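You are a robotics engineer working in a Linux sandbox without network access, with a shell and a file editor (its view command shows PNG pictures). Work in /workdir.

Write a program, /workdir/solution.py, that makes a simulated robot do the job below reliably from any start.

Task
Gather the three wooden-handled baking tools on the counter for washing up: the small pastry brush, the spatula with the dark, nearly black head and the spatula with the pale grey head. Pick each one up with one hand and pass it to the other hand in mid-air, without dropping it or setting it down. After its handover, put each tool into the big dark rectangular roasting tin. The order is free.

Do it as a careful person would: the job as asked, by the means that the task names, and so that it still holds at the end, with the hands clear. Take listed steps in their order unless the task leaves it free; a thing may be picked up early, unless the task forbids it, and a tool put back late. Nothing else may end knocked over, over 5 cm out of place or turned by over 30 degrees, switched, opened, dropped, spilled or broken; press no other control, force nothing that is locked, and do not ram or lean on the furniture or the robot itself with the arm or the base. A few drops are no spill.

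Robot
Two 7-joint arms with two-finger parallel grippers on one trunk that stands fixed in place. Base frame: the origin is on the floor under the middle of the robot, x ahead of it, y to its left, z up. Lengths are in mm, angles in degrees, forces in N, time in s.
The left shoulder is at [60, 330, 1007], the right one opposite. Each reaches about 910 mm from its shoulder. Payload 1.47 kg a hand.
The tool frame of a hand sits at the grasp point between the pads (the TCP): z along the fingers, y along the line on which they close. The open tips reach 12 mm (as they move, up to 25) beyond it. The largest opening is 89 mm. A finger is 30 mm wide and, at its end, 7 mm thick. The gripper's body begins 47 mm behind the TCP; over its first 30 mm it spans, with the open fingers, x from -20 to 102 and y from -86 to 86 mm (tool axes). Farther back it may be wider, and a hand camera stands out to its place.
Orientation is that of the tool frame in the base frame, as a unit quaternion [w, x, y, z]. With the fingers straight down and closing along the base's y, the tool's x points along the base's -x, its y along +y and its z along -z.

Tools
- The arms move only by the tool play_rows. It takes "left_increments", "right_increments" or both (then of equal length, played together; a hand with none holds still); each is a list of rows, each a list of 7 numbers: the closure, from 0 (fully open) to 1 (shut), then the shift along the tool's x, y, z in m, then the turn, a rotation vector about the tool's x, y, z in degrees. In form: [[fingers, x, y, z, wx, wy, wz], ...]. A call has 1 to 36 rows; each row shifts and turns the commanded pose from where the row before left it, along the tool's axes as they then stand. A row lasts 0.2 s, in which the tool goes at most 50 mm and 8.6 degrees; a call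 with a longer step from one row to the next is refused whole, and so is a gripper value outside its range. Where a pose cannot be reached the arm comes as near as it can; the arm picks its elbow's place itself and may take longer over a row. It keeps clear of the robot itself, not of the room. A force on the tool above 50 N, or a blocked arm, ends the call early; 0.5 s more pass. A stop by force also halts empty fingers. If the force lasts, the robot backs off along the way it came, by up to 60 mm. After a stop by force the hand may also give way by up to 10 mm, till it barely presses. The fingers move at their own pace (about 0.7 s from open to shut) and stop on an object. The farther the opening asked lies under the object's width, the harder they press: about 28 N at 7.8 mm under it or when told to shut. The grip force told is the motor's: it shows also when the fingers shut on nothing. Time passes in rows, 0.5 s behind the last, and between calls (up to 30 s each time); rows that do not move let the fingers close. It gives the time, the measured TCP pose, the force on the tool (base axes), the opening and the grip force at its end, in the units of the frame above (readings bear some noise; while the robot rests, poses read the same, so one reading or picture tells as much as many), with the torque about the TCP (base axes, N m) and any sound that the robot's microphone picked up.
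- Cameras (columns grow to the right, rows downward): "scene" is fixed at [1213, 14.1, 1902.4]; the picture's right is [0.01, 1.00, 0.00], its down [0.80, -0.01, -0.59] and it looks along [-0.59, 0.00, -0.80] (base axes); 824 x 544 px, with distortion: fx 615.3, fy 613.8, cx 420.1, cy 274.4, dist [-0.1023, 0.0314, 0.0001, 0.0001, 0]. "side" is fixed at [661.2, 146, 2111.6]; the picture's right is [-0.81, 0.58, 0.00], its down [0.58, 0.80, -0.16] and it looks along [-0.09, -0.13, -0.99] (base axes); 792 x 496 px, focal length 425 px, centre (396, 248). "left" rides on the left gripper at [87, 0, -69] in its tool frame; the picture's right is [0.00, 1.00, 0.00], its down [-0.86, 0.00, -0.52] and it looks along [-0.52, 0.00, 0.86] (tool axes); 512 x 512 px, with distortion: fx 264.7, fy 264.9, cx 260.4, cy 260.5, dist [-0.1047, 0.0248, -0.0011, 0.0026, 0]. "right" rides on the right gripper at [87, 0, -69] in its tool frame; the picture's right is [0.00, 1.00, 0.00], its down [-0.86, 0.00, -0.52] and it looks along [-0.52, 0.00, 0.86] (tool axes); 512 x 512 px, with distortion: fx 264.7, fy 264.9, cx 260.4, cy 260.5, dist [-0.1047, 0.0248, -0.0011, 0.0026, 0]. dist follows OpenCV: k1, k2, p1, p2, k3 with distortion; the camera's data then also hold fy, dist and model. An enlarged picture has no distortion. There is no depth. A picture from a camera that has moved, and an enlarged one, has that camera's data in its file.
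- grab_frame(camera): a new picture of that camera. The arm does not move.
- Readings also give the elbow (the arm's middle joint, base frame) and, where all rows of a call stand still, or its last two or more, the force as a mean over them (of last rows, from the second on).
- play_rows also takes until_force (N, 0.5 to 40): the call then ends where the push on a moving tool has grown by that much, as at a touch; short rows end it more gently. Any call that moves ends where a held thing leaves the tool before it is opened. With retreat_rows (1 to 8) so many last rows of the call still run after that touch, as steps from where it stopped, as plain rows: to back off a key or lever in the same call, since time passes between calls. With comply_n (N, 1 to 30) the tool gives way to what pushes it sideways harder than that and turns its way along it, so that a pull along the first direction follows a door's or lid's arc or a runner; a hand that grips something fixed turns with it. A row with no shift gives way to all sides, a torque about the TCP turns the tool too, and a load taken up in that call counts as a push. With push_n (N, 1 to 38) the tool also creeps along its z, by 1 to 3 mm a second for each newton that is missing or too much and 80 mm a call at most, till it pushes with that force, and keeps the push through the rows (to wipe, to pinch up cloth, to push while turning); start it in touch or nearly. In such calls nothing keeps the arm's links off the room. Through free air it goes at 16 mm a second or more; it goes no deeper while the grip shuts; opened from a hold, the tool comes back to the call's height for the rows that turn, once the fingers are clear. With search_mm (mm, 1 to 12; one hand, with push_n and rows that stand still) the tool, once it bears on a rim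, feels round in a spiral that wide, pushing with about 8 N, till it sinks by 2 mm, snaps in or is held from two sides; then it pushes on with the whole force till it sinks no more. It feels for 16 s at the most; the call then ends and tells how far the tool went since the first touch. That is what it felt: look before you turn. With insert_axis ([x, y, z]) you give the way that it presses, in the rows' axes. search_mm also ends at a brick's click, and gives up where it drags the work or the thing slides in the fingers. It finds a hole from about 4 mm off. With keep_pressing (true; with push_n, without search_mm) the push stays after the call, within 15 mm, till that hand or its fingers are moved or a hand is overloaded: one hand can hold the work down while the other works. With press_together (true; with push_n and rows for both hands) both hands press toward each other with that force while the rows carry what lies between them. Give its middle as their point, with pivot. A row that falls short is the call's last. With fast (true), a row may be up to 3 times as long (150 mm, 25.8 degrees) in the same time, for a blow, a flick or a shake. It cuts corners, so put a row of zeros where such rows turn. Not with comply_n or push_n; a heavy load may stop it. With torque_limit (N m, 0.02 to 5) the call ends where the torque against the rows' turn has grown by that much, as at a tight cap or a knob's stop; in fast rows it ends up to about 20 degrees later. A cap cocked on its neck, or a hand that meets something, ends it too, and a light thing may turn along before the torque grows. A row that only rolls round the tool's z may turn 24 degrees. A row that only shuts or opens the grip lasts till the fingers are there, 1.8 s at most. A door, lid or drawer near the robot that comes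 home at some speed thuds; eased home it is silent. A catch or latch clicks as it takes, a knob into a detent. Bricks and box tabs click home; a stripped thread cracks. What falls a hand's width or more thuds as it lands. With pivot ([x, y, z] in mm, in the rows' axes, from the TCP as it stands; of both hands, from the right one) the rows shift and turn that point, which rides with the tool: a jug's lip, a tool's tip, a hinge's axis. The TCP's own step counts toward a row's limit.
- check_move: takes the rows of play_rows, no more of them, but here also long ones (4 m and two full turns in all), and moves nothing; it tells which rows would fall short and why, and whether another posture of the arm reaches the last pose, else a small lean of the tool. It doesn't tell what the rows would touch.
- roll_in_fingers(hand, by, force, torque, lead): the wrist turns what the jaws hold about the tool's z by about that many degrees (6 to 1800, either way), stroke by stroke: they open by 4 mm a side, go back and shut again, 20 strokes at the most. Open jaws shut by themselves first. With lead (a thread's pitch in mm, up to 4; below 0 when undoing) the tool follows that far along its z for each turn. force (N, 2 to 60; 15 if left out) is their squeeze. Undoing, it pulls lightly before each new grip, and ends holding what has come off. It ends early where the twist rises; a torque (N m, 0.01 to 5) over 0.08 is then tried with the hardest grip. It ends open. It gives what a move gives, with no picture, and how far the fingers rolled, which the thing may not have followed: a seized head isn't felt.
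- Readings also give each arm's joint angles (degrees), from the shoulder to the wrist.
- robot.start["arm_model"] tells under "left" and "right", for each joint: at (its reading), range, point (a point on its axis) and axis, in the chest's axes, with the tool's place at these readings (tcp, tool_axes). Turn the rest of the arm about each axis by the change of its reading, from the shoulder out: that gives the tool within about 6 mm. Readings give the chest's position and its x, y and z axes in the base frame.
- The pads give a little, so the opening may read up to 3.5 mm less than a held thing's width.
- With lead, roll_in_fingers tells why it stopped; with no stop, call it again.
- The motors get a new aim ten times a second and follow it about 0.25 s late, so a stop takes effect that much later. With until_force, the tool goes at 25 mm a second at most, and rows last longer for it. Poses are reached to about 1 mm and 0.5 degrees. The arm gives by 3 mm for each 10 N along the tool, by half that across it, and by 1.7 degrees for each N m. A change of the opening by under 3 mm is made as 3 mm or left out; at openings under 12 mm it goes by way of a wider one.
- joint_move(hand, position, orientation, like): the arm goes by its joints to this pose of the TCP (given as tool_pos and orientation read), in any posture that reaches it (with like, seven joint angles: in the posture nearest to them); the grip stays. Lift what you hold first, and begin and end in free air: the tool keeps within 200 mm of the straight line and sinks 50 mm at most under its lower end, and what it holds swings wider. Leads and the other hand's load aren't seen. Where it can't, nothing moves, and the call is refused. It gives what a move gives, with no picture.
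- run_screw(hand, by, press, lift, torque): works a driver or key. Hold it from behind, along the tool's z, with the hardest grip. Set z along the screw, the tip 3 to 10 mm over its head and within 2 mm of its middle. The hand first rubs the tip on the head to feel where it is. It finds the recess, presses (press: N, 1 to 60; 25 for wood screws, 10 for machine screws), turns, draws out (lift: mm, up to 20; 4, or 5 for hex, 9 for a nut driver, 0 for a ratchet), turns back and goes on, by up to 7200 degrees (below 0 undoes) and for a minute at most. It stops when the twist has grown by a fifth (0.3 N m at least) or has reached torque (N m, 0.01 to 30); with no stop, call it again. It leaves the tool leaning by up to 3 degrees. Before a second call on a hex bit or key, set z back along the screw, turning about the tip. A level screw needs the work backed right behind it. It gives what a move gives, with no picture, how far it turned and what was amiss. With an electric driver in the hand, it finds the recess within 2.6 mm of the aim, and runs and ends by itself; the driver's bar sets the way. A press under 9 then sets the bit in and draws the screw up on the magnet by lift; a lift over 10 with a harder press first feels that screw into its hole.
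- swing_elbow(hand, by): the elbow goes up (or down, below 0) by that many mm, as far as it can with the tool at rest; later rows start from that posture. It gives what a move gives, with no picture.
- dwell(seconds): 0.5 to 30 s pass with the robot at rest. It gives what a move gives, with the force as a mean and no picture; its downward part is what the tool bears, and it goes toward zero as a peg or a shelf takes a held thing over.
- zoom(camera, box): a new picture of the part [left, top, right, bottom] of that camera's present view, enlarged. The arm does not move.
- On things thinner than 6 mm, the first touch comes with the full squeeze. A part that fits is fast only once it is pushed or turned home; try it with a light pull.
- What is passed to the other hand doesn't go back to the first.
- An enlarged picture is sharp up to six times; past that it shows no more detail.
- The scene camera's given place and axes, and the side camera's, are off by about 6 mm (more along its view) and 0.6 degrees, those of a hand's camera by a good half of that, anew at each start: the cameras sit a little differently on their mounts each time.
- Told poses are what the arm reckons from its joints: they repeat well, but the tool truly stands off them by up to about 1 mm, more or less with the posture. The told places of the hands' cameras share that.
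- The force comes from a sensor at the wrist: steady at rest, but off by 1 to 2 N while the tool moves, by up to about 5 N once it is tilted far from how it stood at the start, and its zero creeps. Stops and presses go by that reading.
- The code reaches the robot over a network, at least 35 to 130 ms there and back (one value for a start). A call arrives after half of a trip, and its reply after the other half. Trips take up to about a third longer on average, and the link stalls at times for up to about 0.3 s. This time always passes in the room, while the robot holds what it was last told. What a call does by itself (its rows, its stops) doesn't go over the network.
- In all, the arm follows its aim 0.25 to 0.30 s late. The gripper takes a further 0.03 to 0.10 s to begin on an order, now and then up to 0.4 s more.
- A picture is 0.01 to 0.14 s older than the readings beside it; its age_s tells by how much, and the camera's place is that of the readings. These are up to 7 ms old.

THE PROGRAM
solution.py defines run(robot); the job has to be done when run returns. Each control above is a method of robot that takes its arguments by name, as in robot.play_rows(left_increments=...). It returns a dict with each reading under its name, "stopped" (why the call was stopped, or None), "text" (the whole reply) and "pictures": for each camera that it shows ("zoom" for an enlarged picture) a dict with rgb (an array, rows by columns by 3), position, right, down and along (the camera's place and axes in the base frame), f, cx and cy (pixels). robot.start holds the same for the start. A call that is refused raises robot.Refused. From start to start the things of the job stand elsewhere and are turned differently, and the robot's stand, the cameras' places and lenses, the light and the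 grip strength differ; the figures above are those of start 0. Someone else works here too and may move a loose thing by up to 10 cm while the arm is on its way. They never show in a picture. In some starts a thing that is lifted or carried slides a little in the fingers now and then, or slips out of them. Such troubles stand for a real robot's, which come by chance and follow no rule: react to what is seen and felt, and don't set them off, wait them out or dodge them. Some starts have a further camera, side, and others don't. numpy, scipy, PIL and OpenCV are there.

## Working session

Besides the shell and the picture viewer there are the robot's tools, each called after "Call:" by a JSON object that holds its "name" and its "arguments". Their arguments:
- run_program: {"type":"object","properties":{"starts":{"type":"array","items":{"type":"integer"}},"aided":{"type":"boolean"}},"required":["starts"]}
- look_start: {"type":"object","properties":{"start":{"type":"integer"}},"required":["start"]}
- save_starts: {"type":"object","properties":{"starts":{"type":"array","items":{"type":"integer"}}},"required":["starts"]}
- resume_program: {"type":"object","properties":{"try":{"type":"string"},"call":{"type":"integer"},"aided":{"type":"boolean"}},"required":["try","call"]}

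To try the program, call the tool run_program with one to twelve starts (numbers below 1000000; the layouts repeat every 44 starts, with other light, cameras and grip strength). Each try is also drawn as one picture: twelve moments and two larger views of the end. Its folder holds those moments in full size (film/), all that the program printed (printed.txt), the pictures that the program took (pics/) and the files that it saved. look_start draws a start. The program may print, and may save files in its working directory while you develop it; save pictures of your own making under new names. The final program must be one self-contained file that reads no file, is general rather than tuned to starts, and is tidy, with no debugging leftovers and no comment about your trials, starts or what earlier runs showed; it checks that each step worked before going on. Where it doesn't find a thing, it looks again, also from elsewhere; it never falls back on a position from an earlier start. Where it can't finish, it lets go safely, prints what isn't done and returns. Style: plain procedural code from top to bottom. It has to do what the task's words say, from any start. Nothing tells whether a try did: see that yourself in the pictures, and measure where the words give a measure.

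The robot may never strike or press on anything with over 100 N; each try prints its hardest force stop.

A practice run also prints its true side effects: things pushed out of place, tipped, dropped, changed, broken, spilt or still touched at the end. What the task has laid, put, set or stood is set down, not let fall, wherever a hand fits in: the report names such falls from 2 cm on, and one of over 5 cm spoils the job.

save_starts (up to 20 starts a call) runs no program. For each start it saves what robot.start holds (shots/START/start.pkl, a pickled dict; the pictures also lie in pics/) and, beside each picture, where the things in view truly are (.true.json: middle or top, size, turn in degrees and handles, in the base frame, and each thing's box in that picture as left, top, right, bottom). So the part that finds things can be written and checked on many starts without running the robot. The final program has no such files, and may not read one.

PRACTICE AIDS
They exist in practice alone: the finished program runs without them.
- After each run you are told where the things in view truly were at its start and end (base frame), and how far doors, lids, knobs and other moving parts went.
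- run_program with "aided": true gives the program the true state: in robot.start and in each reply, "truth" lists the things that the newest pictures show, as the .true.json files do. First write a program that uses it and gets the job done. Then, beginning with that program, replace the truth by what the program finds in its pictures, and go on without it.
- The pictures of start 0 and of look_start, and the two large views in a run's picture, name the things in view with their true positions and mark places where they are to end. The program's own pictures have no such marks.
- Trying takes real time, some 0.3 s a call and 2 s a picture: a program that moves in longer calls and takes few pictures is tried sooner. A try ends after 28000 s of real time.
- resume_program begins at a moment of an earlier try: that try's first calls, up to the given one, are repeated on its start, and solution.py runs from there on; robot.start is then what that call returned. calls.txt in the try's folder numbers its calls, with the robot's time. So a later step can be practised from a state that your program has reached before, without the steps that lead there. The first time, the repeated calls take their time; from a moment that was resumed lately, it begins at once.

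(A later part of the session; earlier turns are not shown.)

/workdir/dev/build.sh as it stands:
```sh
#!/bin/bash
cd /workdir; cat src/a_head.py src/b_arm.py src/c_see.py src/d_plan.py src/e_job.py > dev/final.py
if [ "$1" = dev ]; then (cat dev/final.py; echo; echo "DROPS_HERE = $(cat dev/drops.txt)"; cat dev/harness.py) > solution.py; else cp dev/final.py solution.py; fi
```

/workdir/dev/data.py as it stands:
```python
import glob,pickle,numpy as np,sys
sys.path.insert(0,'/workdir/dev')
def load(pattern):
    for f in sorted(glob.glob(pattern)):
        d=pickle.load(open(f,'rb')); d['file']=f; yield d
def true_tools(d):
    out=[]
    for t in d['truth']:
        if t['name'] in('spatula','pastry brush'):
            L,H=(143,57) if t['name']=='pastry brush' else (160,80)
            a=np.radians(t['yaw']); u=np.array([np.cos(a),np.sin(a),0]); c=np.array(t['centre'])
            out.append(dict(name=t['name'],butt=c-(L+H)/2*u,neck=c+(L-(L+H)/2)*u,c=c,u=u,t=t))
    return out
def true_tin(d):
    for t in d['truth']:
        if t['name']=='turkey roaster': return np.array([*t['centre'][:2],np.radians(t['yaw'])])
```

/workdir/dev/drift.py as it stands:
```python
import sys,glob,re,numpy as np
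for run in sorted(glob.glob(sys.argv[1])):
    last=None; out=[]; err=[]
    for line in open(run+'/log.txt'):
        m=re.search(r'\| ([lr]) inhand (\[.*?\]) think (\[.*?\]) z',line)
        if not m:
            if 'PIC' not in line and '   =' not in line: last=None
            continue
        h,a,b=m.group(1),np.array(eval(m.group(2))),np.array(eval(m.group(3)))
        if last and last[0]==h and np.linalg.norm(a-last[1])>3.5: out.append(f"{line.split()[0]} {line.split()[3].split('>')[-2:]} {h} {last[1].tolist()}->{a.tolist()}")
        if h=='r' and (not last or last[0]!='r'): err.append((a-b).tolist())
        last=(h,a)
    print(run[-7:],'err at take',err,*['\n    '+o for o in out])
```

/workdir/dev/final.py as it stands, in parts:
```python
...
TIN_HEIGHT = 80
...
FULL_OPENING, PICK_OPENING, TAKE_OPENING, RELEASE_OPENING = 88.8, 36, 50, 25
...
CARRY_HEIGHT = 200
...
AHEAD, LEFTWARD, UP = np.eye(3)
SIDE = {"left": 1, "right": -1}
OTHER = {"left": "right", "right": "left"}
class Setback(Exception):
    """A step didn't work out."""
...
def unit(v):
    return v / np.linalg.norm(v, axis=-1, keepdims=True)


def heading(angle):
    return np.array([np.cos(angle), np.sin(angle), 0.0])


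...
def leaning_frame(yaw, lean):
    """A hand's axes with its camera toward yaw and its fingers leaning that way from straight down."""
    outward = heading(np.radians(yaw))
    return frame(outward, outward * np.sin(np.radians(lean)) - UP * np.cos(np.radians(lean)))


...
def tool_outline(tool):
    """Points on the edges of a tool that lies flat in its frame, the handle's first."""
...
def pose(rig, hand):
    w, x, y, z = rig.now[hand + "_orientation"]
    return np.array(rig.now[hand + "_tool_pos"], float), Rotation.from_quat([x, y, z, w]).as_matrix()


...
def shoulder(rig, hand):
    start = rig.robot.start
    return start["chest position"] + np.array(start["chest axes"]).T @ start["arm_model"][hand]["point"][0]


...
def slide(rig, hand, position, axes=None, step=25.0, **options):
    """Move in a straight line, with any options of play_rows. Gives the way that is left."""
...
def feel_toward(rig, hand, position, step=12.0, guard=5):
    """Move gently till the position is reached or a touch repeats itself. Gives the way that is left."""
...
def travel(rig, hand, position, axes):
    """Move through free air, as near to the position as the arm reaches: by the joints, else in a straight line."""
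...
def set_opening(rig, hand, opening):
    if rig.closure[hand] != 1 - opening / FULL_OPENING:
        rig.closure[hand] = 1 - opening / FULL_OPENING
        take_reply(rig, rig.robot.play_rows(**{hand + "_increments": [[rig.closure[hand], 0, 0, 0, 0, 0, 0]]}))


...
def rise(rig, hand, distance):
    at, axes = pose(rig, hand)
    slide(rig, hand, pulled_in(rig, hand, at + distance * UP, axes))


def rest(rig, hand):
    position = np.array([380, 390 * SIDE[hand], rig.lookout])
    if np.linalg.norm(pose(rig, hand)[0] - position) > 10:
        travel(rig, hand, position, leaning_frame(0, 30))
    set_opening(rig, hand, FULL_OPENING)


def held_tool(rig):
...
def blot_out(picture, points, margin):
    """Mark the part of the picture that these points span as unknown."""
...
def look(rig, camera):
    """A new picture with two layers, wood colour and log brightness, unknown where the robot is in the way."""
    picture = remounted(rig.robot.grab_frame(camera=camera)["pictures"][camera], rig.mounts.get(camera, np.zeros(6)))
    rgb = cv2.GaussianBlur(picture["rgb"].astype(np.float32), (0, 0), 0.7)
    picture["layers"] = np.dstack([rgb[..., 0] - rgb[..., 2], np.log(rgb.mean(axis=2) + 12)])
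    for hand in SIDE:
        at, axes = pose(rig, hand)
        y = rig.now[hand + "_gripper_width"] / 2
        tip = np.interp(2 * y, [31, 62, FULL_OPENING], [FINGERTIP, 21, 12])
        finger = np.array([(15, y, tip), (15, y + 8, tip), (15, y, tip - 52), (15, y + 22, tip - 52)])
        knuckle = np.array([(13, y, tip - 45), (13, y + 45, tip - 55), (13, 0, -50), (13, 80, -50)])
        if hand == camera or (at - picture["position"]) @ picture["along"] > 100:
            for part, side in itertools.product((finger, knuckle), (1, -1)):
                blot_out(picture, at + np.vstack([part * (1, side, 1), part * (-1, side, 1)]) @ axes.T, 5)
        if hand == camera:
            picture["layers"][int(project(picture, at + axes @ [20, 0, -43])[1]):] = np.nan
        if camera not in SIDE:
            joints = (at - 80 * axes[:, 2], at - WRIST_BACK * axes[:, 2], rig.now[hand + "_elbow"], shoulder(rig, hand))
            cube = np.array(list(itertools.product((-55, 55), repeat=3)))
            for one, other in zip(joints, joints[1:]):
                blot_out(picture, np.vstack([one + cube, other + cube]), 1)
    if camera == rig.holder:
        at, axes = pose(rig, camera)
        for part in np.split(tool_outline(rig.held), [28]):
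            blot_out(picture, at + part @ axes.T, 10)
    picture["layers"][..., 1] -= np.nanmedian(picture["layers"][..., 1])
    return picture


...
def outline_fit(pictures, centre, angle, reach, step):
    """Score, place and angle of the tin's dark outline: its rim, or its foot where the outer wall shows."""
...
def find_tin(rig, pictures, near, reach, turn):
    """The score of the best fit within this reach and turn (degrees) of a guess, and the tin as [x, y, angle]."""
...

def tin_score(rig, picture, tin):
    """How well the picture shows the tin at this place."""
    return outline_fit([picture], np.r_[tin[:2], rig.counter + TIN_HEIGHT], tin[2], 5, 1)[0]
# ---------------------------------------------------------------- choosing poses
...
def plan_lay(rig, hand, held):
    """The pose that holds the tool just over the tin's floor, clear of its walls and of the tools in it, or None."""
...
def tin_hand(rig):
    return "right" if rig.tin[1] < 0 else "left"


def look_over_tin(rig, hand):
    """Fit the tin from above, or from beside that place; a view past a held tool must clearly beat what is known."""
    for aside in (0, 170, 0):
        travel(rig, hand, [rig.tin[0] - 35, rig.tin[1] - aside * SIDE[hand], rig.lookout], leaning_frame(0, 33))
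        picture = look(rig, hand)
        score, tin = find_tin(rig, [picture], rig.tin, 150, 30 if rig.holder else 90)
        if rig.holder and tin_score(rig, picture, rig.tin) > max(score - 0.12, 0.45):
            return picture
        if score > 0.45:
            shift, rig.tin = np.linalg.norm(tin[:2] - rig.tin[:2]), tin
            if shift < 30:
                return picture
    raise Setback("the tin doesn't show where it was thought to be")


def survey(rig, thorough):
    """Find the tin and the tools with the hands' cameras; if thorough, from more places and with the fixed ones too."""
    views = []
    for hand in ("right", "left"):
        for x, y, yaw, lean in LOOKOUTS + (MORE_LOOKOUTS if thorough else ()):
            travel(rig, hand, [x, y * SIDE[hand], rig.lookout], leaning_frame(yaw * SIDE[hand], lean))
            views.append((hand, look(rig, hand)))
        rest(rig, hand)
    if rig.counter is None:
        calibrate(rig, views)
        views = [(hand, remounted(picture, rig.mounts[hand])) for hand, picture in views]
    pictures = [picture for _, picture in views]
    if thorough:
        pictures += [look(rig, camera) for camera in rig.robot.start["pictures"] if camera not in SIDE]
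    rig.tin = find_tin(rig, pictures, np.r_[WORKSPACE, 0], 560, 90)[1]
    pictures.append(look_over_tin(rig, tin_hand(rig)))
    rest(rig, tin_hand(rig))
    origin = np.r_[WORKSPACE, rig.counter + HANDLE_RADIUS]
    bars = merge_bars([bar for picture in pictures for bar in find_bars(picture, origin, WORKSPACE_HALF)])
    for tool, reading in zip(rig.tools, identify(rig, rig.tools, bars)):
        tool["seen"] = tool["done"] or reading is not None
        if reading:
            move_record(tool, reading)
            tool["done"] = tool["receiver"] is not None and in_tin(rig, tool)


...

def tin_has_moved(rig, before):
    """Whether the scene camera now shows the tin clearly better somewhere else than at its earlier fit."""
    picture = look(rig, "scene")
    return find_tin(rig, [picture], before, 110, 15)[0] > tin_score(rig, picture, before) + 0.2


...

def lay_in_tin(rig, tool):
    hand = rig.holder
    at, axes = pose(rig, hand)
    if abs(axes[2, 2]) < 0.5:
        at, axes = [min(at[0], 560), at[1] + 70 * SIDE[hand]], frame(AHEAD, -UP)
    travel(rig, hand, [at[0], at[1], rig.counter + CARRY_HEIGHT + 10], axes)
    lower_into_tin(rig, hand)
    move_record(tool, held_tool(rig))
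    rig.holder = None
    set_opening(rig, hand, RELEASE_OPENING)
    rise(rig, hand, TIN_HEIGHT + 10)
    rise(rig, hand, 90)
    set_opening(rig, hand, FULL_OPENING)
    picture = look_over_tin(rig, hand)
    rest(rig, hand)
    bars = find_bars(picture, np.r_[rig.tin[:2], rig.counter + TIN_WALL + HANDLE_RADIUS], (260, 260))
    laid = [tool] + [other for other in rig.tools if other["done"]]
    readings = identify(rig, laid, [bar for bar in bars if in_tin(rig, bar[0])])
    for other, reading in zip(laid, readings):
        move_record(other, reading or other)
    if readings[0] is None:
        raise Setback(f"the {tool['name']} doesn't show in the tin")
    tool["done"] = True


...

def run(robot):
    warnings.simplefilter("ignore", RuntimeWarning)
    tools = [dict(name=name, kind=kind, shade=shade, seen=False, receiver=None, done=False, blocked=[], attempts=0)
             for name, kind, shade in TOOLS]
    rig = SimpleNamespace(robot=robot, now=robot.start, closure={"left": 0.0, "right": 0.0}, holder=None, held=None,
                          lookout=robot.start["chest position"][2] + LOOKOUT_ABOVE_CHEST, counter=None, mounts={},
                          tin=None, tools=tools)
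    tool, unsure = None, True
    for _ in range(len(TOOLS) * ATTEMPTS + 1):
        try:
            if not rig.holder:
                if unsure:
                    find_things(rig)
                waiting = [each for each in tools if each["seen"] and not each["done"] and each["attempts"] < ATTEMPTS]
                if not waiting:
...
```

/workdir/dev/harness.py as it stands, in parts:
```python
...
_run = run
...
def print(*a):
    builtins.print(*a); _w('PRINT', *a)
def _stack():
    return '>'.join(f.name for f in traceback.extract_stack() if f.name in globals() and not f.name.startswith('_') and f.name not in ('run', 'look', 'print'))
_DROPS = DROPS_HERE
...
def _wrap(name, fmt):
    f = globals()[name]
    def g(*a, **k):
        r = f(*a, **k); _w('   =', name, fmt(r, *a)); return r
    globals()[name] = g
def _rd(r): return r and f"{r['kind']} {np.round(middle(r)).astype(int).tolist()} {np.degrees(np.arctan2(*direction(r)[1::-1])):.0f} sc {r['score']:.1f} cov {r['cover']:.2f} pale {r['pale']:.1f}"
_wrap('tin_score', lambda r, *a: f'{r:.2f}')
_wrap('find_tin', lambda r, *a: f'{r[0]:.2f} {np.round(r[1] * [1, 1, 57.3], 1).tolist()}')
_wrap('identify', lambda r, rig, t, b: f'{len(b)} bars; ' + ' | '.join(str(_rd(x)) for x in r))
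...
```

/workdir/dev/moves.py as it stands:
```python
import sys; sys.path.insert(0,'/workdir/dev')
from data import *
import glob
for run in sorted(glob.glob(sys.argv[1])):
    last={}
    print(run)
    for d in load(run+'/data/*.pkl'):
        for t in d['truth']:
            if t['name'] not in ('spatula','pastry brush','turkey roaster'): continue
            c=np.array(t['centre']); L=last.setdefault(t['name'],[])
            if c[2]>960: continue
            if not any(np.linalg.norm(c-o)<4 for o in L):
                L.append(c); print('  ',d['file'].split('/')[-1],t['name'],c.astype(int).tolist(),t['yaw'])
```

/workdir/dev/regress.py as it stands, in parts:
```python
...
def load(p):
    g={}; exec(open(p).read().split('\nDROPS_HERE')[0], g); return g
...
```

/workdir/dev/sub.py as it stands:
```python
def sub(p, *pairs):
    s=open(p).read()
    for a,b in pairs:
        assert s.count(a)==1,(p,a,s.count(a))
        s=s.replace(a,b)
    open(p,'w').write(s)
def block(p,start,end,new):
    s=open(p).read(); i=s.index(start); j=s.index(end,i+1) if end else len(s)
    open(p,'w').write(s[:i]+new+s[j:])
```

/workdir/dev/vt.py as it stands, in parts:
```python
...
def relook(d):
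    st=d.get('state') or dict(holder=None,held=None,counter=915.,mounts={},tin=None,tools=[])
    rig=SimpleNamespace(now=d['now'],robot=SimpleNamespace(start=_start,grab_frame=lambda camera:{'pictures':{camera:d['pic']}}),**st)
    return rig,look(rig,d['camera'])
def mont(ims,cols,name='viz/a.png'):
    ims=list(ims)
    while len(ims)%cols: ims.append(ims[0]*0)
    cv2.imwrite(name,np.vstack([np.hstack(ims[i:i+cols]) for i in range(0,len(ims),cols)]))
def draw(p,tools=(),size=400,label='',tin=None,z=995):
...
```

```bash
cd /workdir; cp dev/final_016.py solution.py; python dev/drift.py 'runs/017_start*'; n=$(grep -n 'missed' runs/017_start108/log.txt | head -1 | cut -d: -f1); sed -n "$((n-22)),$((n))p" runs/017_start108/log.txt | cut -c1-190; echo; tail -48 runs/017_start138/log.txt | cut -c1-230 | grep -v 'PIC\|tin_score\|find_tin\|has_moved'
```

```text
tart108 err at take [[1, 0, 0], [-2, 1, 0], [-7, 0, 2]]
tart111 err at take [[2, 0, -1], [-3, 1, -3], [3, 0, -2]]
tart118 err at take [[-2, 1, 1], [-2, 1, -2], [-3, 0, 2]]
tart130 err at take [[2, 0, -2], [2, 0, -2], [-10, 1, -1]]
tart137 err at take [[2, -2, 1], [2, -2, 0], [4, -1, 0]]
tart138 err at take [[1, -1, -2], [2, -1, -1], [-11, 0, 0]] 
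    138 ['back_off', 'slide'] l [73, 0, 50]->[71, -1, 53]
start85 err at take [[3, -2, -1], [-2, 0, -2], [4, 0, -2]]
start86 err at take [[1, 0, -1], [1, 0, -2], [-7, 1, -2]]
start91 err at take [[2, -1, -2], [2, -1, -4], [-4, 0, -3]]
start92 err at take [[-2, 1, 0], [-2, 0, -1], [3, 0, -1]]
start93 err at take [[2, -1, -2], [2, -1, -2], [-1, 0, -1]]
start94 err at take [[1, -1, 2], [1, -1, 1], [-10, 0, 1]] 
    127 ['present', 'travel'] l [64, 1, 68]->[62, -2, 69]
111 189.0 r lay_in_tin>set_opening [566, -258, 1131] F [0.0, -0.1, 0.0] w 88.8 88.8 q [5, 5, 2, 85, 3, 86, 9]   
112 190.4 r lay_in_tin>look_over_tin>travel [490, -303, 1265] F [-0.4, 0.3, 0.4] w 88.8 88.8 q [4, -28, 1, 107, -2, 67, 5]   
113 PIC 25 right lookovertin counter 915.9 tin [525.0, -303.0, -3.0]
   = find_tin 1.03 [524.9, -304.3, -2.5]
114 192.0 r lay_in_tin>rest>travel [380, -390, 1265] F [-0.7, 0.2, 0.3] w 88.8 88.8 q [-15, -43, 0, 114, 8, 80, -15]   
   = identify 2 bars; spatula [567, -257, 927] 177 sc 4.7 cov 0.99 pale 1.0 | spatula [481, -362, 927] -4 sc 4.8 cov 1.00 pale -1.0
115 195.0 l take_up>pick_up>hover_over>stand_off>travel [644, -2, 1149] F [-0.3, -0.7, 0.8] w 88.8 88.8 q [32, 32, 0, 48, -7, 82, 82]   
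116 196.0 l take_up>pick_up>hover_over>stand_off>travel [683, -25, 1072] F [0.4, -0.3, 1.7] w 88.8 88.8 q [32, 41, 0, 48, -7, 74, 82]   
117 PIC 26 left lookfor counter 915.9 tin [525.0, -304.0, -3.0]
   = identify 1 bars; brush [752, -29, 923] 48 sc 4.4 cov 1.00 pale 1.0 | None | None
118 197.4 l take_up>pick_up>hover_over>stand_off>travel [660, -48, 1068] F [0.1, -0.4, 0.5] w 88.8 88.8 q [38, 40, -2, 49, -12, 76, 87]   
119 198.6 l take_up>pick_up>hover_over>set_opening [660, -47, 1068] F [0.1, -0.5, 0.5] w 35.5 88.8 q [38, 40, -2, 49, -12, 76, 87]   
120 202.9 l take_up>pick_up>hover_over>feel_toward>slide [707, -56, 988] F [0.2, 0.1, 0.7] w 35.5 88.8 q [36, 54, -3, 38, -11, 72, 86]   
121 PIC 27 left stillinplace counter 915.9 tin [525.0, -304.0, -3.0]
   = still_in_place True
122 204.9 l take_up>pick_up>feel_toward>slide [719, -54, 957] F [0.0, -0.2, 0.6] w 35.5 88.8 q [35, 57, -3, 38, -11, 70, 86]   
123 207.5 l take_up>pick_up>feel_toward>slide [722, -54, 947] F [-0.2, -0.2, 0.7] w 36.0 88.8 q [35, 58, -3, 37, -11, 69, 86] stopped in row 10 (left hand): the force on the tool changed by 
124 208.7 l take_up>pick_up>feel_toward>slide [722, -54, 947] F [-0.5, -0.1, 1.1] w 36.0 88.8 q [35, 58, -3, 37, -11, 69, 86] stopped in row 3 (left hand): the force on the tool changed by a
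125 209.7 l take_up>pick_up>set_opening [722, -54, 947] F [0.0, -0.4, 0.2] w 20.0 88.8 q [35, 58, -3, 37, -11, 69, 86]   
126 211.1 l take_up>pick_up>feel_toward>slide [723, -54, 946] F [0.2, -0.4, 1.2] w 20.0 88.8 q [35, 59, -3, 36, -11, 70, 86] stopped in row 4 (left hand): the force on the tool changed by as
127 212.5 l take_up>pick_up>feel_toward>slide [723, -54, 946] F [0.0, -0.2, 1.1] w 20.0 88.8 q [35, 58, -3, 37, -11, 69, 86] stopped in row 4 (left hand): the force on the tool changed by as
128 213.5 l take_up>pick_up>set_opening [723, -54, 946] F [0.2, -0.6, 0.1] w 0.0 88.8 q [35, 58, -3, 37, -11, 69, 86]   
PRINT Setback: the left hand missed the pastry brush.

140 232.7 l hand_over>present>travel [520, 100, 1115] F [-0.2, 0.4, -0.2] w 14.1 88.8 q [28, -7, 2, 106, -11, 64, 34]   | l inhand [71, -1, 54] think [78, 0, 52] z [1076.0, 1103.0]
141 236.1 l hand_over>present>travel [507, 22, 1115] F [0.4, -0.1, 0.1] w 14.1 88.8 q [18, -10, -1, 136, 114, 61, -42]   | l inhand [72, 0, 53] think [78, 0, 52] z [1094.0, 1135.0]
142 238.8 r hand_over>measure_held>travel [511, -28, 1234] F [-0.8, -0.1, -0.8] w 14.1 88.8 q [34, -5, 2, 89, -6, 68, 40]   | l inhand [71, 0, 53] think [78, 0, 52] z [1095.0, 1135.0]
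144 241.1 r hand_over>measure_held>travel [518, -70, 1219] F [-1.7, -0.6, -0.9] w 14.1 88.8 q [22, -14, 0, 106, 23, 55, 22]   | l inhand [71, 0, 53] think [78, 0, 52] z [1095.0, 1135.0]
   = measure_held None [-11.0, -0.0, 19.0] [123.0, -0.0, 74.0]
146 243.4 r hand_over>travel [567, -104, 1116] F [-3.4, -1.1, -0.9] w 14.1 88.8 q [-3, 11, 0, 113, 90, 90, -34]   | l inhand [71, 0, 53] think [82, 0, 57] z [1095.0, 1135.0]
147 244.6 r hand_over>set_opening [567, -104, 1115] F [-3.4, -1.3, -1.0] w 14.1 49.9 q [-3, 11, 0, 113, 90, 90, -34]   | l inhand [71, 0, 53] think [82, 0, 57] z [1095.0, 1135.0]
148 245.6 r hand_over>slide [568, -73, 1115] F [-3.4, -1.4, -1.3] w 14.1 49.9 q [0, 11, 2, 112, 92, 86, -34]   | l inhand [71, 0, 53] think [82, 0, 57] z [1095.0, 1135.0]
149 248.6 r hand_over>feel_toward>slide [570, -14, 1116] F [-3.2, -1.5, -0.9] w 14.1 49.9 q [4, 13, 6, 111, 96, 80, -34]   | l inhand [71, 0, 53] think [82, 0, 57] z [1095.0, 1135.0]
150 249.8 r hand_over>set_opening [570, -14, 1115] F [-3.4, -1.0, 0.0] w 14.1 13.6 q [4, 13, 6, 111, 96, 80, -34]   | l inhand [71, 0, 53] think [82, 0, 57] z [1095.0, 1135.0]
151 251.0 l hand_over>set_opening [507, 22, 1116] F [0.1, -0.3, 0.5] w 49.6 13.6 q [18, -10, -1, 136, 114, 61, -42]   | r inhand [21, 0, 12] think [32, 0, 12] z [1095.0, 1134.0]
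152 252.4 l hand_over>back_off>slide [476, 107, 1115] F [-0.2, -0.3, 0.3] w 49.6 13.6 q [12, -20, -8, 145, 102, 69, -39]   | r inhand [21, 0, 12] think [32, 0, 12] z [1095.0, 1134.0]
153 255.1 l hand_over>rest>travel [380, 390, 1265] F [-0.4, -0.1, 0.1] w 49.6 13.6 q [-15, -43, 0, 114, 8, 80, -16]   | r inhand [21, 0, 12] think [32, 0, 12] z [1095.0, 1135.0]
154 256.2 l hand_over>rest>set_opening [380, 390, 1265] F [-0.4, -0.5, 0.3] w 88.8 13.6 q [-16, -43, 0, 114, 8, 80, -16]   | r inhand [21, 0, 12] think [32, 0, 12] z [1095.0, 1135.0]
155 259.1 r lay_in_tin>travel [560, -84, 1125] F [0.0, 0.0, -0.6] w 88.8 13.6 q [24, 19, 3, 66, -1, 95, 27]   | r inhand [21, 0, 12] think [32, 0, 12] z [1103.0, 1124.0]
156 261.3 r lay_in_tin>lower_into_tin>look_over_tin>travel [666, -386, 1264] F [-0.5, 0.6, -1.1] w 88.8 13.6 q [1, 7, -8, 72, 6, 68, -8]   | r inhand [21, 1, 11] think [32, 0, 12] z [1203.0, 1329.0]
158 265.2 r lay_in_tin>lower_into_tin>travel [588, -328, 1185] F [-0.1, -0.1, -0.3] w 88.8 13.6 q [1, 23, -1, 50, 0, 110, 0]   | r inhand [20, 0, 11] think [32, 0, 12] z [1158.0, 1187.0]
160 266.6 r lay_in_tin>lower_into_tin>travel [616, -392, 1099] F [-0.4, 0.0, 0.1] w 88.8 13.6 q [-4, 22, -2, 67, 0, 95, -7]   | r inhand [21, 0, 12] think [32, 0, 12] z [1072.0, 1101.0]
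161 268.0 r lay_in_tin>lower_into_tin>slide [616, -390, 1038] F [0.1, -0.1, -0.6] w 88.8 13.6 q [-4, 19, -2, 80, 0, 84, -6]   | r inhand [21, 0, 12] think [32, 0, 12] z [1011.0, 1040.0]
163 272.0 r lay_in_tin>lower_into_tin>feel_toward>slide [617, -391, 961] F [0.1, 0.0, -0.1] w 88.8 13.6 q [-4, 20, -2, 91, 0, 72, -6]   | r inhand [21, 0, 12] think [32, 0, 12] z [934.0, 963.0]
164 274.0 r lay_in_tin>lower_into_tin>feel_toward>slide [617, -392, 950] F [4.3, -0.1, 1.2] w 88.8 13.6 q [-4, 20, -2, 93, 0, 70, -7]   | r inhand [20, 0, 12] think [32, 0, 12] z [923.0, 951.0]
166 275.7 r lay_in_tin>set_opening [618, -392, 950] F [-0.2, -0.1, 0.1] w 88.8 25.3 q [-4, 21, -2, 92, 0, 70, -7]   
167 277.1 r lay_in_tin>rise>slide [617, -391, 1038] F [-0.1, 0.0, -0.4] w 88.8 25.3 q [-4, 20, -2, 79, 1, 84, -7]   
168 278.7 r lay_in_tin>rise>slide [616, -391, 1128] F [-0.3, 0.2, 0.0] w 88.8 25.3 q [-5, 25, -2, 57, 1, 102, -7]   
169 280.1 r lay_in_tin>set_opening [616, -391, 1128] F [-0.1, 0.1, -0.1] w 88.8 88.8 q [-5, 25, -2, 57, 1, 102, -7]   
170 281.7 r lay_in_tin>look_over_tin>travel [643, -398, 1265] F [-0.5, 0.5, -0.8] w 88.8 88.8 q [-6, 2, -2, 78, 5, 67, -9]   
172 284.1 r lay_in_tin>rest>travel [380, -391, 1265] F [0.0, 0.5, -0.7] w 88.8 88.8 q [-15, -43, 0, 114, 8, 80, -15]   
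   = identify 3 bars; brush [615, -391, 926] 0 sc 2.6 cov 1.00 pale 0.8 | spatula [664, -336, 926] -0 sc 4.7 cov 0.99 pale -0.3 | spatula [663, -435, 926] 0 sc 4.7 cov 0.99 pale 1.0
PRINT The dark spatula was passed to the right hand and lies in the tin.
PRINT The pale spatula was passed to the right hand and lies in the tin.
PRINT The pastry brush was passed to the right hand and lies in the tin.
```

```bash
cd /workdir; python dev/moves.py 'runs/017_start*' | tail -30; for s in 138 94; do grep -A3 'PIC .* right lookovertin' runs/017_start$s/log.txt | grep -v '>' | tail -8; done; grep -c REFUSED runs/017*/log.txt | tr '\n' ' '; n=$(grep -n 'missed' runs/017_start108/log.txt | head -1 | cut -d: -f1); sed -n "$((n+22)),$((n+45))p" runs/017_start108/log.txt | cut -c1-200
```

```text
   001_right_survey.pkl spatula [509, 367, 922] 146.0
   001_right_survey.pkl spatula [733, 439, 922] 105.0
   015_scene_tinhasmoved.pkl spatula [486, -190, 938] 137.0
   016_right_lookovertin.pkl spatula [486, -191, 926] 137.0
   024_scene_tinhasmoved.pkl spatula [561, -110, 937] 136.0
   025_right_lookovertin.pkl spatula [562, -111, 926] 135.0
   033_scene_tinhasmoved.pkl pastry brush [529, -152, 936] 136.0
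   034_right_lookovertin.pkl pastry brush [529, -152, 927] 136.0
runs/017_start93
   001_right_survey.pkl pastry brush [720, -111, 923] -126.0
   001_right_survey.pkl turkey roaster [547, -383, 955] -10.0
   001_right_survey.pkl spatula [467, 70, 922] -93.0
   001_right_survey.pkl spatula [701, 129, 922] -40.0
   015_scene_tinhasmoved.pkl spatula [536, -439, 939] -11.0
   016_right_lookovertin.pkl spatula [535, -439, 926] -10.0
   024_scene_tinhasmoved.pkl spatula [558, -332, 937] -10.0
   025_right_lookovertin.pkl spatula [557, -330, 926] -10.0
   033_scene_tinhasmoved.pkl pastry brush [530, -372, 937] 170.0
   034_right_lookovertin.pkl pastry brush [530, -372, 927] 170.0
runs/017_start94
   001_right_survey.pkl pastry brush [754, -170, 923] -13.0
   001_right_survey.pkl turkey roaster [700, -389, 955] 180.0
   001_right_survey.pkl spatula [537, 30, 922] -69.0
   001_right_survey.pkl spatula [763, 138, 922] -17.0
   015_scene_tinhasmoved.pkl spatula [701, -339, 934] 0.0
   016_right_lookovertin.pkl spatula [700, -337, 926] -1.0
   024_scene_tinhasmoved.pkl spatula [701, -436, 936] 0.0
   025_right_lookovertin.pkl spatula [699, -435, 926] 0.0
   033_scene_tinhasmoved.pkl pastry brush [647, -387, 934] 0.0
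   034_right_lookovertin.pkl pastry brush [646, -387, 927] -1.0
--
157 PIC 33 right lookovertin counter 915.5 tin [701.0, -387.0, 0.0]
   = find_tin 0.51 [677.9, -397.0, 0.0]
   = tin_score 0.37
--
171 PIC 37 right lookovertin counter 915.5 tin [678.0, -397.0, 0.0]
   = find_tin 0.97 [700.9, -397.0, 0.0]
   = identify 3 bars; brush [615, -391, 926] 0 sc 2.6 cov 1.00 pale 0.8 | spatula [664, -336, 926] -0 sc 4.7 cov 0.99 pale -0.3 | spatula [663, -435, 926] 0 sc 4.7 cov 0.99 pale 1.0
--
143 PIC 30 right lookovertin counter 915.7 tin [699.0, -389.0, 0.0]
   = find_tin 0.47 [671.0, -388.0, -0.5]
   = tin_score 0.44
--
157 PIC 34 right lookovertin counter 915.7 tin [671.0, -388.0, -1.0]
   = find_tin 0.99 [699.0, -388.2, 0.0]
   = identify 3 bars; brush [622, -388, 927] -1 sc 4.0 cov 1.00 pale 0.8 | spatula [661, -338, 927] -0 sc 4.8 cov 1.00 pale -0.3 | spatula [661, -437, 927] 0 sc 4.8 cov 1.00 pale 1.0
runs/017_start108/log.txt:0 runs/017_start111/log.txt:0 runs/017_start118/log.txt:0 runs/017_start130/log.txt:0 runs/017_start137/log.txt:0 runs/017_start138/log.txt:0 runs/017_start85/log.txt:0 runs/017_start86/log.txt:0 runs/017_start91/log.txt:0 runs/017_start92/log.txt:0 runs/017_start93/log.txt:0 runs/017_start94/log.txt:0 149 PIC 34 right lookovertin counter 915.9 tin [526.0, -305.0, -3.0]
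   = find_tin 1.01 [524.9, -304.3, -2.5]
150 250.5 r find_things>survey>rest>travel [380, -390, 1265] F [-0.6, 0.3, 0.4] w 88.8 88.8 q [-16, -43, 0, 114, 8, 80, -15]   
   = identify 3 bars; spatula [480, -362, 923] -4 sc 4.8 cov 1.00 pale -1.0 | spatula [566, -257, 923] 177 sc 4.8 cov 1.00 pale 1.0 | brush [725, 21, 923] 49 sc 4.4 cov 1.00 pale 1.0
151 259.2 l take_up>pick_up>hover_over>stand_off>travel [632, 62, 1151] F [0.4, -0.5, 0.3] w 88.8 88.8 q [28, 30, 0, 48, -8, 92, 77]   
152 260.2 l take_up>pick_up>hover_over>stand_off>travel [676, 41, 1074] F [-0.1, -0.6, 1.3] w 88.8 88.8 q [28, 39, 0, 47, -8, 84, 78]   
153 PIC 35 left lookfor counter 915.9 tin [525.0, -304.0, -3.0]
   = identify 1 bars; brush [722, 17, 923] 49 sc 4.4 cov 1.00 pale 0.8 | None | None
154 261.4 l take_up>pick_up>hover_over>stand_off>travel [674, 38, 1071] F [0.5, -0.5, 0.7] w 88.8 88.8 q [28, 39, 0, 48, -8, 83, 78]   
155 262.6 l take_up>pick_up>hover_over>set_opening [674, 38, 1071] F [0.4, -0.6, 0.7] w 35.5 88.8 q [28, 39, 0, 48, -8, 83, 78]   
156 267.1 l take_up>pick_up>hover_over>feel_toward>slide [720, 28, 989] F [0.7, -0.4, 0.4] w 35.5 88.8 q [27, 52, -1, 38, -7, 79, 78]   
157 PIC 36 left stillinplace counter 915.9 tin [525.0, -304.0, -3.0]
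   = still_in_place True
158 269.6 l take_up>pick_up>feel_toward>slide [727, 30, 956] F [0.2, -0.5, 0.4] w 35.5 88.8 q [27, 52, -1, 44, -7, 74, 78]   
159 272.3 l take_up>pick_up>feel_toward>slide [730, 31, 945] F [0.2, -0.3, 1.4] w 35.5 88.8 q [27, 53, -1, 45, -7, 72, 78] stopped in row 11 (left hand): the force on the tool changed by as much as wa
160 273.5 l take_up>pick_up>feel_toward>slide [730, 30, 945] F [0.5, -0.3, 1.2] w 35.5 88.8 q [27, 53, -1, 44, -7, 72, 78] stopped in row 3 (left hand): the force on the tool changed by as much as was
161 274.5 l take_up>pick_up>set_opening [730, 30, 945] F [0.5, -0.2, 0.7] w 19.5 88.8 q [27, 53, -1, 44, -7, 72, 78]   
162 276.1 l take_up>pick_up>feel_toward>slide [730, 30, 944] F [0.0, -0.2, 1.7] w 19.5 88.8 q [27, 53, -1, 44, -7, 72, 78] stopped in row 5 (left hand): the force on the tool changed by as much as was
163 277.6 l take_up>pick_up>feel_toward>slide [730, 30, 944] F [0.0, -0.4, 1.6] w 19.5 88.8 q [27, 53, -1, 44, -7, 72, 78] stopped in row 5 (left hand): the force on the tool changed by as much as was
164 278.6 l take_up>pick_up>set_opening [729, 30, 944] F [0.1, -0.6, 1.0] w 14.1 88.8 q [27, 53, -1, 44, -7, 72, 78]   
165 279.9 l take_up>pick_up>slide [719, 28, 988] F [0.3, 0.1, -0.1] w 14.1 88.8 q [28, 52, -1, 39, -7, 79, 77]   | l inhand [8, -1, 24] think [9, 0, 24] z [957.0, 975.0]
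166 281.5 l take_up>pick_up>back_off>slide [666, 39, 1085] F [0.2, -0.2, 0.3] w 14.1 88.8 q [29, 38, -1, 47, -7, 85, 78]   | l inhand [8, 0, 24] think [9, 0, 24] z [1055.0, 1072.0]
167 284.0 l hand_over>present>travel [520, 99, 1115] F [-0.1, -0.7, -0.1] w 14.1 88.8 q [30, 0, 0, 96, -8, 75, 82]   | l inhand [8, 0, 24] think [9, 0, 24] z [1085.0, 1102.0]
168 285.8 l hand_over>present>travel [520, 100, 1115] F [0.1, -0.6, -0.2] w 14.1 88.8 q [29, 0, 0, 95, -5, 76, 30]   | l inhand [9, 0, 24] think [9, 0, 24] z [1082.0, 1105.0]
```

```bash
cd /workdir; cat > dev/t10.py <<'E'
exec(open('/workdir/dev/vt.py').read())
import glob,re
rows=[]
for f in sorted(glob.glob('runs/01[347]_start*/data/*lookovertin*')):
    d=pickle.load(open(f,'rb'))
    if not d['state']['holder']: continue
    t=[t for t in d['truth'] if 'roaster' in t['name']]
    if not t: continue
    rig,p=relook(d); true=np.r_[t[0]['centre'][:2],rig.tin[2]]
    sc,tin=find_tin(rig,[p],rig.tin,150,30)
    aside=abs(d['now']['right_tool_pos'][1]-rig.tin[1])>100
    rows.append((round(sc,2),round(tin_score(rig,p,true),2),round(float(np.linalg.norm(tin[:2]-true[:2]))),rig.held['kind'],aside,f[5:]))
pickle.dump(rows,open('/tmp/rows.pkl','wb'))
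for r in sorted(rows):
    if r[2]>6 or r[0]<0.55 or r[4]: print(*r)
print(len(rows),np.percentile([r[0] for r in rows],[10,25,50,75]))
E
python dev/t10.py
```

```text
0.22 0.16 37 spatula False 017_start91/data/021_right_lookovertin.pkl
0.31 0.24 51 spatula False 014_start75/data/054_right_lookovertin.pkl
0.36 0.36 6 brush False 017_start91/data/034_right_lookovertin.pkl
0.39 0.38 9 brush False 017_start86/data/033_right_lookovertin.pkl
0.39 0.38 10 brush False 017_start130/data/030_right_lookovertin.pkl
0.45 0.32 7 brush False 014_start75/data/080_right_lookovertin.pkl
0.47 0.44 29 brush False 017_start94/data/030_right_lookovertin.pkl
0.5 0.6 13 spatula False 014_start68/data/049_right_lookovertin.pkl
0.51 0.37 23 brush False 017_start138/data/033_right_lookovertin.pkl
0.53 0.35 10 spatula True 014_start75/data/055_right_lookovertin.pkl
0.53 0.38 10 spatula True 017_start91/data/022_right_lookovertin.pkl
0.55 0.37 38 brush True 017_start91/data/035_right_lookovertin.pkl
0.57 0.55 8 spatula False 017_start85/data/021_right_lookovertin.pkl
0.58 0.4 10 brush True 014_start75/data/081_right_lookovertin.pkl
0.59 0.58 8 spatula False 013_start72/data/050_right_lookovertin.pkl
0.6 0.57 7 spatula False 014_start75/data/021_right_lookovertin.pkl
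0.63 0.4 61 brush True 017_start130/data/031_right_lookovertin.pkl
0.64 0.63 7 brush True 017_start86/data/034_right_lookovertin.pkl
0.65 0.62 8 spatula False 017_start93/data/012_right_lookovertin.pkl
0.66 0.61 7 spatula False 017_start137/data/021_right_lookovertin.pkl
0.7 0.63 8 brush False 017_start85/data/030_right_lookovertin.pkl
0.77 0.73 7 brush False 017_start137/data/030_right_lookovertin.pkl
68 [0.491  0.5975 0.64   0.75  ]
```

```bash
cd /workdir; cat > /tmp/v.py <<'E'
exec(open('/workdir/dev/vt.py').read())
ims=[]
for f in ['017_start130/data/030','017_start130/data/031','017_start130/data/032','017_start91/data/034','017_start91/data/035','017_start91/data/036','017_start138/data/033','017_start91/data/022']:
    import glob
    f=glob.glob('runs/'+f+'*')[0]; d=pickle.load(open(f,'rb')); rig,p=relook(d)
    sc,tin=find_tin(rig,[p],rig.tin,150,30)
    ims.append(draw(p,tin=tin,label=f[9:30]+f' {sc:.2f} known {tin_score(rig,p,rig.tin):.2f}'))
mont(ims,4)
E
python /tmp/v.py; for s in 130 91; do grep -A2 'PIC .* right lookovertin' runs/017_start$s/log.txt | grep -v '>' | tail -12 | cut -c1-100; done
```

```text
   = find_tin 1.03 [530.7, -379.3, 2.0]
--
143 PIC 30 right lookovertin counter 915.0 tin [531.0, -379.0, 2.0]
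   = find_tin 0.39 [521.7, -378.6, 1.5]
   = tin_score 0.38
--
145 PIC 31 right lookovertin counter 915.0 tin [531.0, -379.0, 2.0]
   = find_tin 0.63 [533.0, -443.2, 3.5]
   = tin_score 0.55
--
159 PIC 35 right lookovertin counter 915.0 tin [531.0, -379.0, 2.0]
   = find_tin 1.01 [529.9, -378.3, 1.0]
   = find_tin 1.02 [700.0, -299.0, 0.5]
--
158 PIC 34 right lookovertin counter 914.4 tin [700.0, -299.0, 1.0]
   = find_tin 0.36 [695.4, -298.7, 0.5]
   = tin_score 0.36
--
160 PIC 35 right lookovertin counter 914.4 tin [700.0, -299.0, 1.0]
   = find_tin 0.55 [700.7, -264.0, 0.0]
   = tin_score 0.51
--
174 PIC 39 right lookovertin counter 914.4 tin [700.0, -299.0, 1.0]
   = find_tin 1.01 [699.1, -299.0, 0.0]
```

View /workdir/viz/a.png

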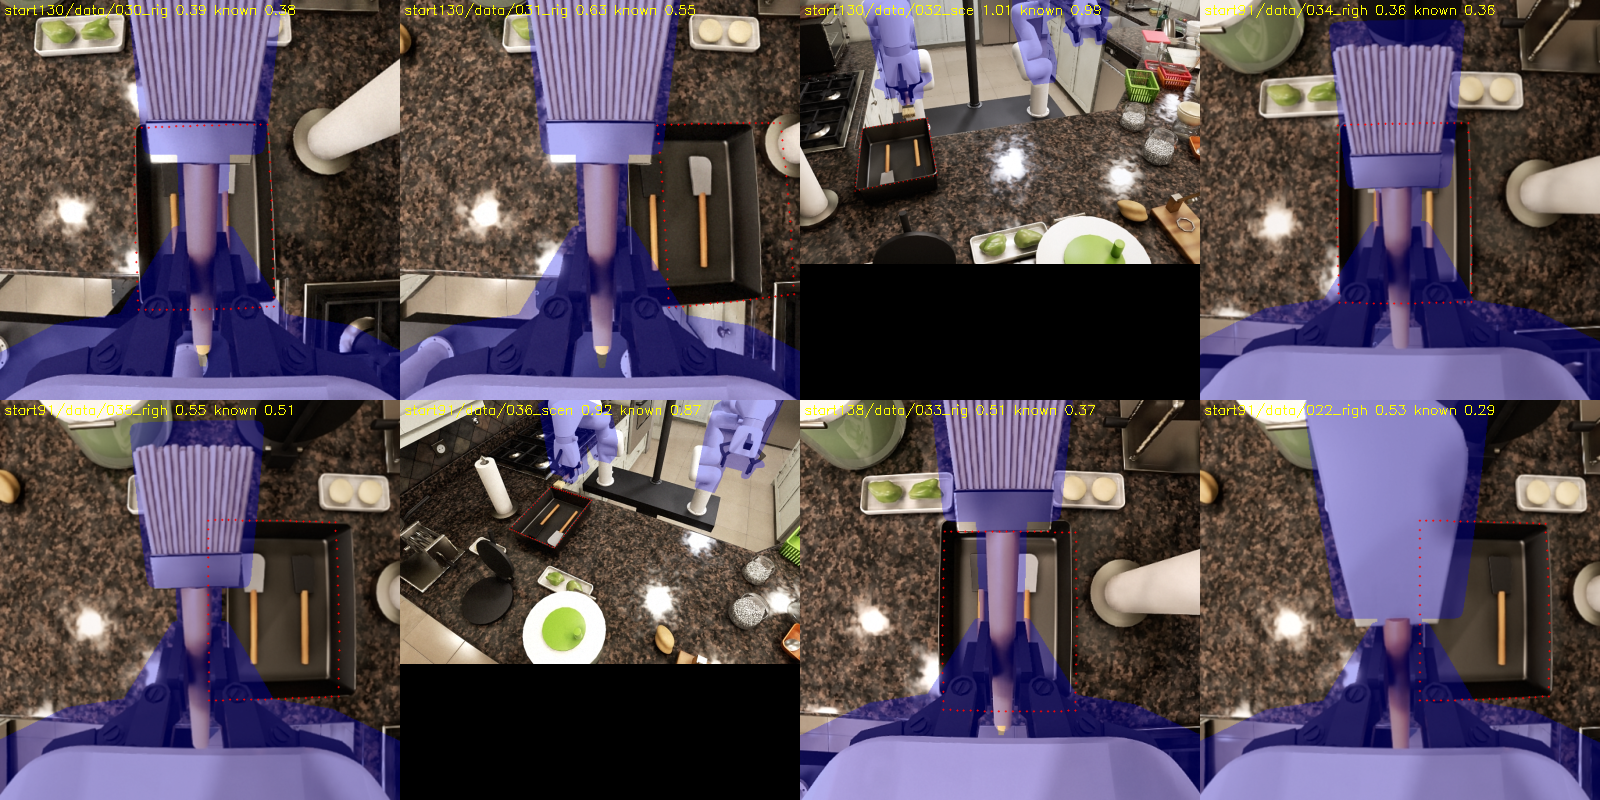

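```bash
cd /workdir; cat > dev/t11.py <<'E'
exec(open('/workdir/dev/vt.py').read())
import glob
rng=np.random.default_rng(0)
res={'stage':[],'above':[],'low':[]}
for run in sorted(glob.glob('runs/01[2347]_start*')):
    fs=sorted(glob.glob(run+'/data/*_scene_*')); before=None; k=0; line=[]
    for f in fs:
        d=pickle.load(open(f,'rb'))
        if d['tag'] not in('lowerintotin','tinhasmoved'): continue
        rig,p=relook(d)
        if before is None:
            s0,before=find_tin(rig,[p],rig.tin,24,3); line.append(f'{s0:.2f}:'); continue
        z=d['now']['right_tool_pos'][2]; w='stage' if z>1150 else 'above' if z>1000 else 'low'
        best=find_tin(rig,[p],before,110,15)[0]
        m0=best-tin_score(rig,p,before)
        ms=[best-tin_score(rig,p,before+np.r_[r*heading(rng.uniform(0,6.3))[:2],0]) for r in (30,30,60,60,80,100)]
        res[w].append([m0]+ms); line.append(f'{w[0]}{m0:.2f}')
    if max(float(x[1:]) for x in line[1:] or ['a0'])>0.1 or s0<0.5: print(run[5:],*line)
for w,v in res.items():
    v=np.array(v); print(w,len(v),'false max',np.sort(v[:,0])[-4:].round(2))
    for th in (0.12,0.15,0.2): print('  ',th,'false',(v[:,0]>th).mean().round(3),'30mm',(v[:,1:3]>th).mean().round(2),'60+',(v[:,3:]>th).mean().round(2))
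E
python dev/t11.py
```

```text
014_start68 0.73: a0.11 l0.16 s0.13 a0.03 l0.03 s0.15 a0.12 l0.10
017_start111 0.70: a0.04 l0.02 s0.01 a0.11 l0.11 s0.02 a0.03 l0.04
stage 68 false max [0.09 0.09 0.13 0.15]
   0.12 false 0.029 30mm 0.96 60+ 1.0
   0.15 false 0.015 30mm 0.94 60+ 0.99
   0.2 false 0.0 30mm 0.86 60+ 0.99
above 94 false max [0.09 0.11 0.11 0.12]
   0.12 false 0.011 30mm 0.97 60+ 0.99
   0.15 false 0.0 30mm 0.94 60+ 0.98
   0.2 false 0.0 30mm 0.84 60+ 0.97
low 94 false max [0.1  0.1  0.11 0.16]
   0.12 false 0.011 30mm 0.96 60+ 1.0
   0.15 false 0.011 30mm 0.92 60+ 0.99
   0.2 false 0.0 30mm 0.81 60+ 0.98
```

```bash
cd /workdir; cat > /tmp/e.py <<'E'
import sys; sys.path.insert(0,'/workdir/dev')
from sub import *
block('src/e_job.py','def look_over_tin','def survey','''def look_over_tin(rig, hand):
    """Fit the tin from above with an empty hand's camera, and note where the scene camera shows it."""
    for _ in range(3):
        outward = unit(rig.tin[:2] - shoulder(rig, hand)[:2])
        yaw = np.degrees(np.arctan2(outward[1], outward[0]))
        travel(rig, hand, np.r_[rig.tin[:2] - 35 * outward, rig.lookout], leaning_frame(yaw, 33))
        picture = look(rig, hand)
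        score, tin = find_tin(rig, [picture], rig.tin, 150, 90)
        if score < 0.45:
            break
        shift, rig.tin = np.linalg.norm(tin[:2] - rig.tin[:2]), tin
        if shift < 30:
            rest(rig, hand)
            rig.tin_in_scene = find_tin(rig, [look(rig, "scene")], rig.tin, 24, 3)[1]
            return picture
    raise Setback("the tin doesn't show where it was thought to be")


''')
block('src/e_job.py','def tin_has_moved','def lay_in_tin','''def tin_has_moved(rig):
    """Whether the scene camera now shows the tin clearly better somewhere else than where it did."""
    picture, before = look(rig, "scene"), rig.tin_in_scene
    there = outline_fit([picture], np.r_[before[:2], rig.counter + TIN_HEIGHT], before[2], 5, 1)[0]
    return find_tin(rig, [picture], before, 110, 15)[0] > there + 0.15


def lower_into_tin(rig, hand):
    """Bring the held tool down to the tin's floor; if the tin has moved or is in the way, the free hand looks anew."""
    for last_try in (False, True):
        plan = plan_lay(rig, hand, rig.held)
        if plan is None:
            raise Setback(f"the {hand} hand can't reach into the tin")
        position, axes = plan
        above = position + (TIN_HEIGHT + 10) * UP
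        travel(rig, hand, [rig.tin[0] - 30, rig.tin[1] - 70 * SIDE[hand], rig.counter + CARRY_HEIGHT + 30], axes)
        travel(rig, hand, above + 60 * UP, axes)
        slide(rig, hand, above, axes)
        if last_try or not tin_has_moved(rig):
            feel_toward(rig, hand, position + 12 * UP)
            if feel_toward(rig, hand, position, step=2) < 14 and (last_try or not tin_has_moved(rig)):
                return
            slide(rig, hand, above)
        rise(rig, hand, 130)
        rest(rig, hand)
        look_over_tin(rig, OTHER[hand])
    raise Setback(f"the {rig.held['name']} doesn't go down into the tin")


''')
sub('src/e_job.py',
 ('''    pictures.append(look_over_tin(rig, tin_hand(rig)))
    rest(rig, tin_hand(rig))
''','''    pictures.append(look_over_tin(rig, tin_hand(rig)))
'''),
 ('''    picture = look_over_tin(rig, hand)
    rest(rig, hand)
''','''    picture = look_over_tin(rig, hand)
'''),
 ('tin=None, tools=tools)','tin=None, tin_in_scene=None, tools=tools)'))
sub('src/b_arm.py',('''        travel(rig, hand, position, leaning_frame(0, 30))
    set_opening(rig, hand, FULL_OPENING)
''','''        travel(rig, hand, position, leaning_frame(0, 30))
    if hand != rig.holder:
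        set_opening(rig, hand, FULL_OPENING)
'''))
sub('src/c_see.py',('''    if camera == rig.holder:
        at, axes = pose(rig, camera)
        for part in np.split(tool_outline(rig.held), [28]):
            blot_out(picture, at + part @ axes.T, 10)
''',''))
s=open('src/c_see.py').read(); s=s[:s.index('\n\ndef tin_score')]; open('src/c_see.py','w').write(s)
sub('dev/harness.py',("_wrap('tin_score', lambda r, *a: f'{r:.2f}')\n",""),
 ("def run(robot):\n    _run(","""_START = int(os.getcwd().split('start')[-1]) if 'start' in os.getcwd() else -1
_TRICK = _DROPS.get(-_START, {})
_lay = lay_in_tin
def lay_in_tin(rig, tool):
    sh = _TRICK.get('tin', {}).pop(tool['name'], None)
    if sh:
        builtins.print('(test: tin belief shifted', sh, ')'); rig.tin = rig.tin + np.r_[sh, 0.1]; rig.tin_in_scene = rig.tin_in_scene + np.r_[sh, 0.1]
    _lay(rig, tool)
_plan_pick = plan_pick
def plan_pick(rig, hand, tool):
    if _TRICK.get('far') == tool['name'] and hand == 'left' and _stack().startswith('take_up'):
        if 'hover' in _stack() or _TRICK.get('n', 0) >= 2: return _plan_pick(rig, hand, tool)
        _TRICK['n'] = _TRICK.get('n', 0) + 1
        return None
    return _plan_pick(rig, hand, tool)
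def run(robot):
    _run("""))
E
python /tmp/e.py; tail -8 src/c_see.py; head -4 src/d_plan.py; head -3 src/e_job.py; grep -n 'tin_score\|np.split' src/*.py; cat > dev/drops.txt <<'E'
{-182: {'tin': {'dark spatula': (60, 40), 'pastry brush': (-30, -70)}},
 -174: {'tin': {'pale spatula': (-70, 0), 'pastry brush': (20, 25)}},
 -97: {'tin': {'dark spatula': (0, -90), 'pale spatula': (-50, 50)}, 'far': 'pastry brush'},
 -136: {'tin': {'dark spatula': (80, 0), 'pastry brush': (0, 60)}}}
E
dev/build.sh dev; awk 'length>120' dev/final.py
```

```text
def find_tin(rig, pictures, near, reach, turn):
    """The score of the best fit within this reach and turn (degrees) of a guess, and the tin as [x, y, angle]."""
    height = rig.counter + TIN_HEIGHT
    angles = near[2] + np.radians(np.arange(-turn, turn + 1, 3))
    _, x, y, angle = max(outline_fit(pictures, np.r_[near[:2], height], angle, reach, 4) for angle in angles)
    angles = angle + np.radians(np.arange(-3, 3.1, 0.5))
    score, *tin = max(outline_fit(pictures, np.r_[x, y, height], angle, 12, 1) for angle in angles)
    return score, np.array(tin)
# ---------------------------------------------------------------- choosing poses

def leaning_options(along, rolls, pitches):
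    """Downward hand axes across a handle that lies this way, either way round, with each roll and pitch."""


# ---------------------------------------------------------------- looking round
```

```bash
cd /workdir; sed -i 's/rig.counter + CARRY_HEIGHT + 30\]/rig.counter + CARRY_HEIGHT + 70]/' src/e_job.py; printf '\n\n' >> src/c_see.py; dev/build.sh dev; python - <<'E'
import re
s=open('/workdir/dev/final.py').read()
print([ (m.group(1).count('\n'),m.group(2)) for m in re.finditer(r'(\n+)# -{10,} (.*)',s)], re.findall(r'\n{4,}',s))
compile(open('/workdir/solution.py').read(),'s','exec')
E
```

```text
[(3, 'geometry'), (3, 'arms'), (3, 'pictures'), (3, 'finding the tools'), (3, 'finding the tin'), (3, 'choosing poses'), (3, 'looking round'), (3, 'picking up'), (3, 'handing over'), (3, 'laying in the tin'), (3, 'the job')] []
```

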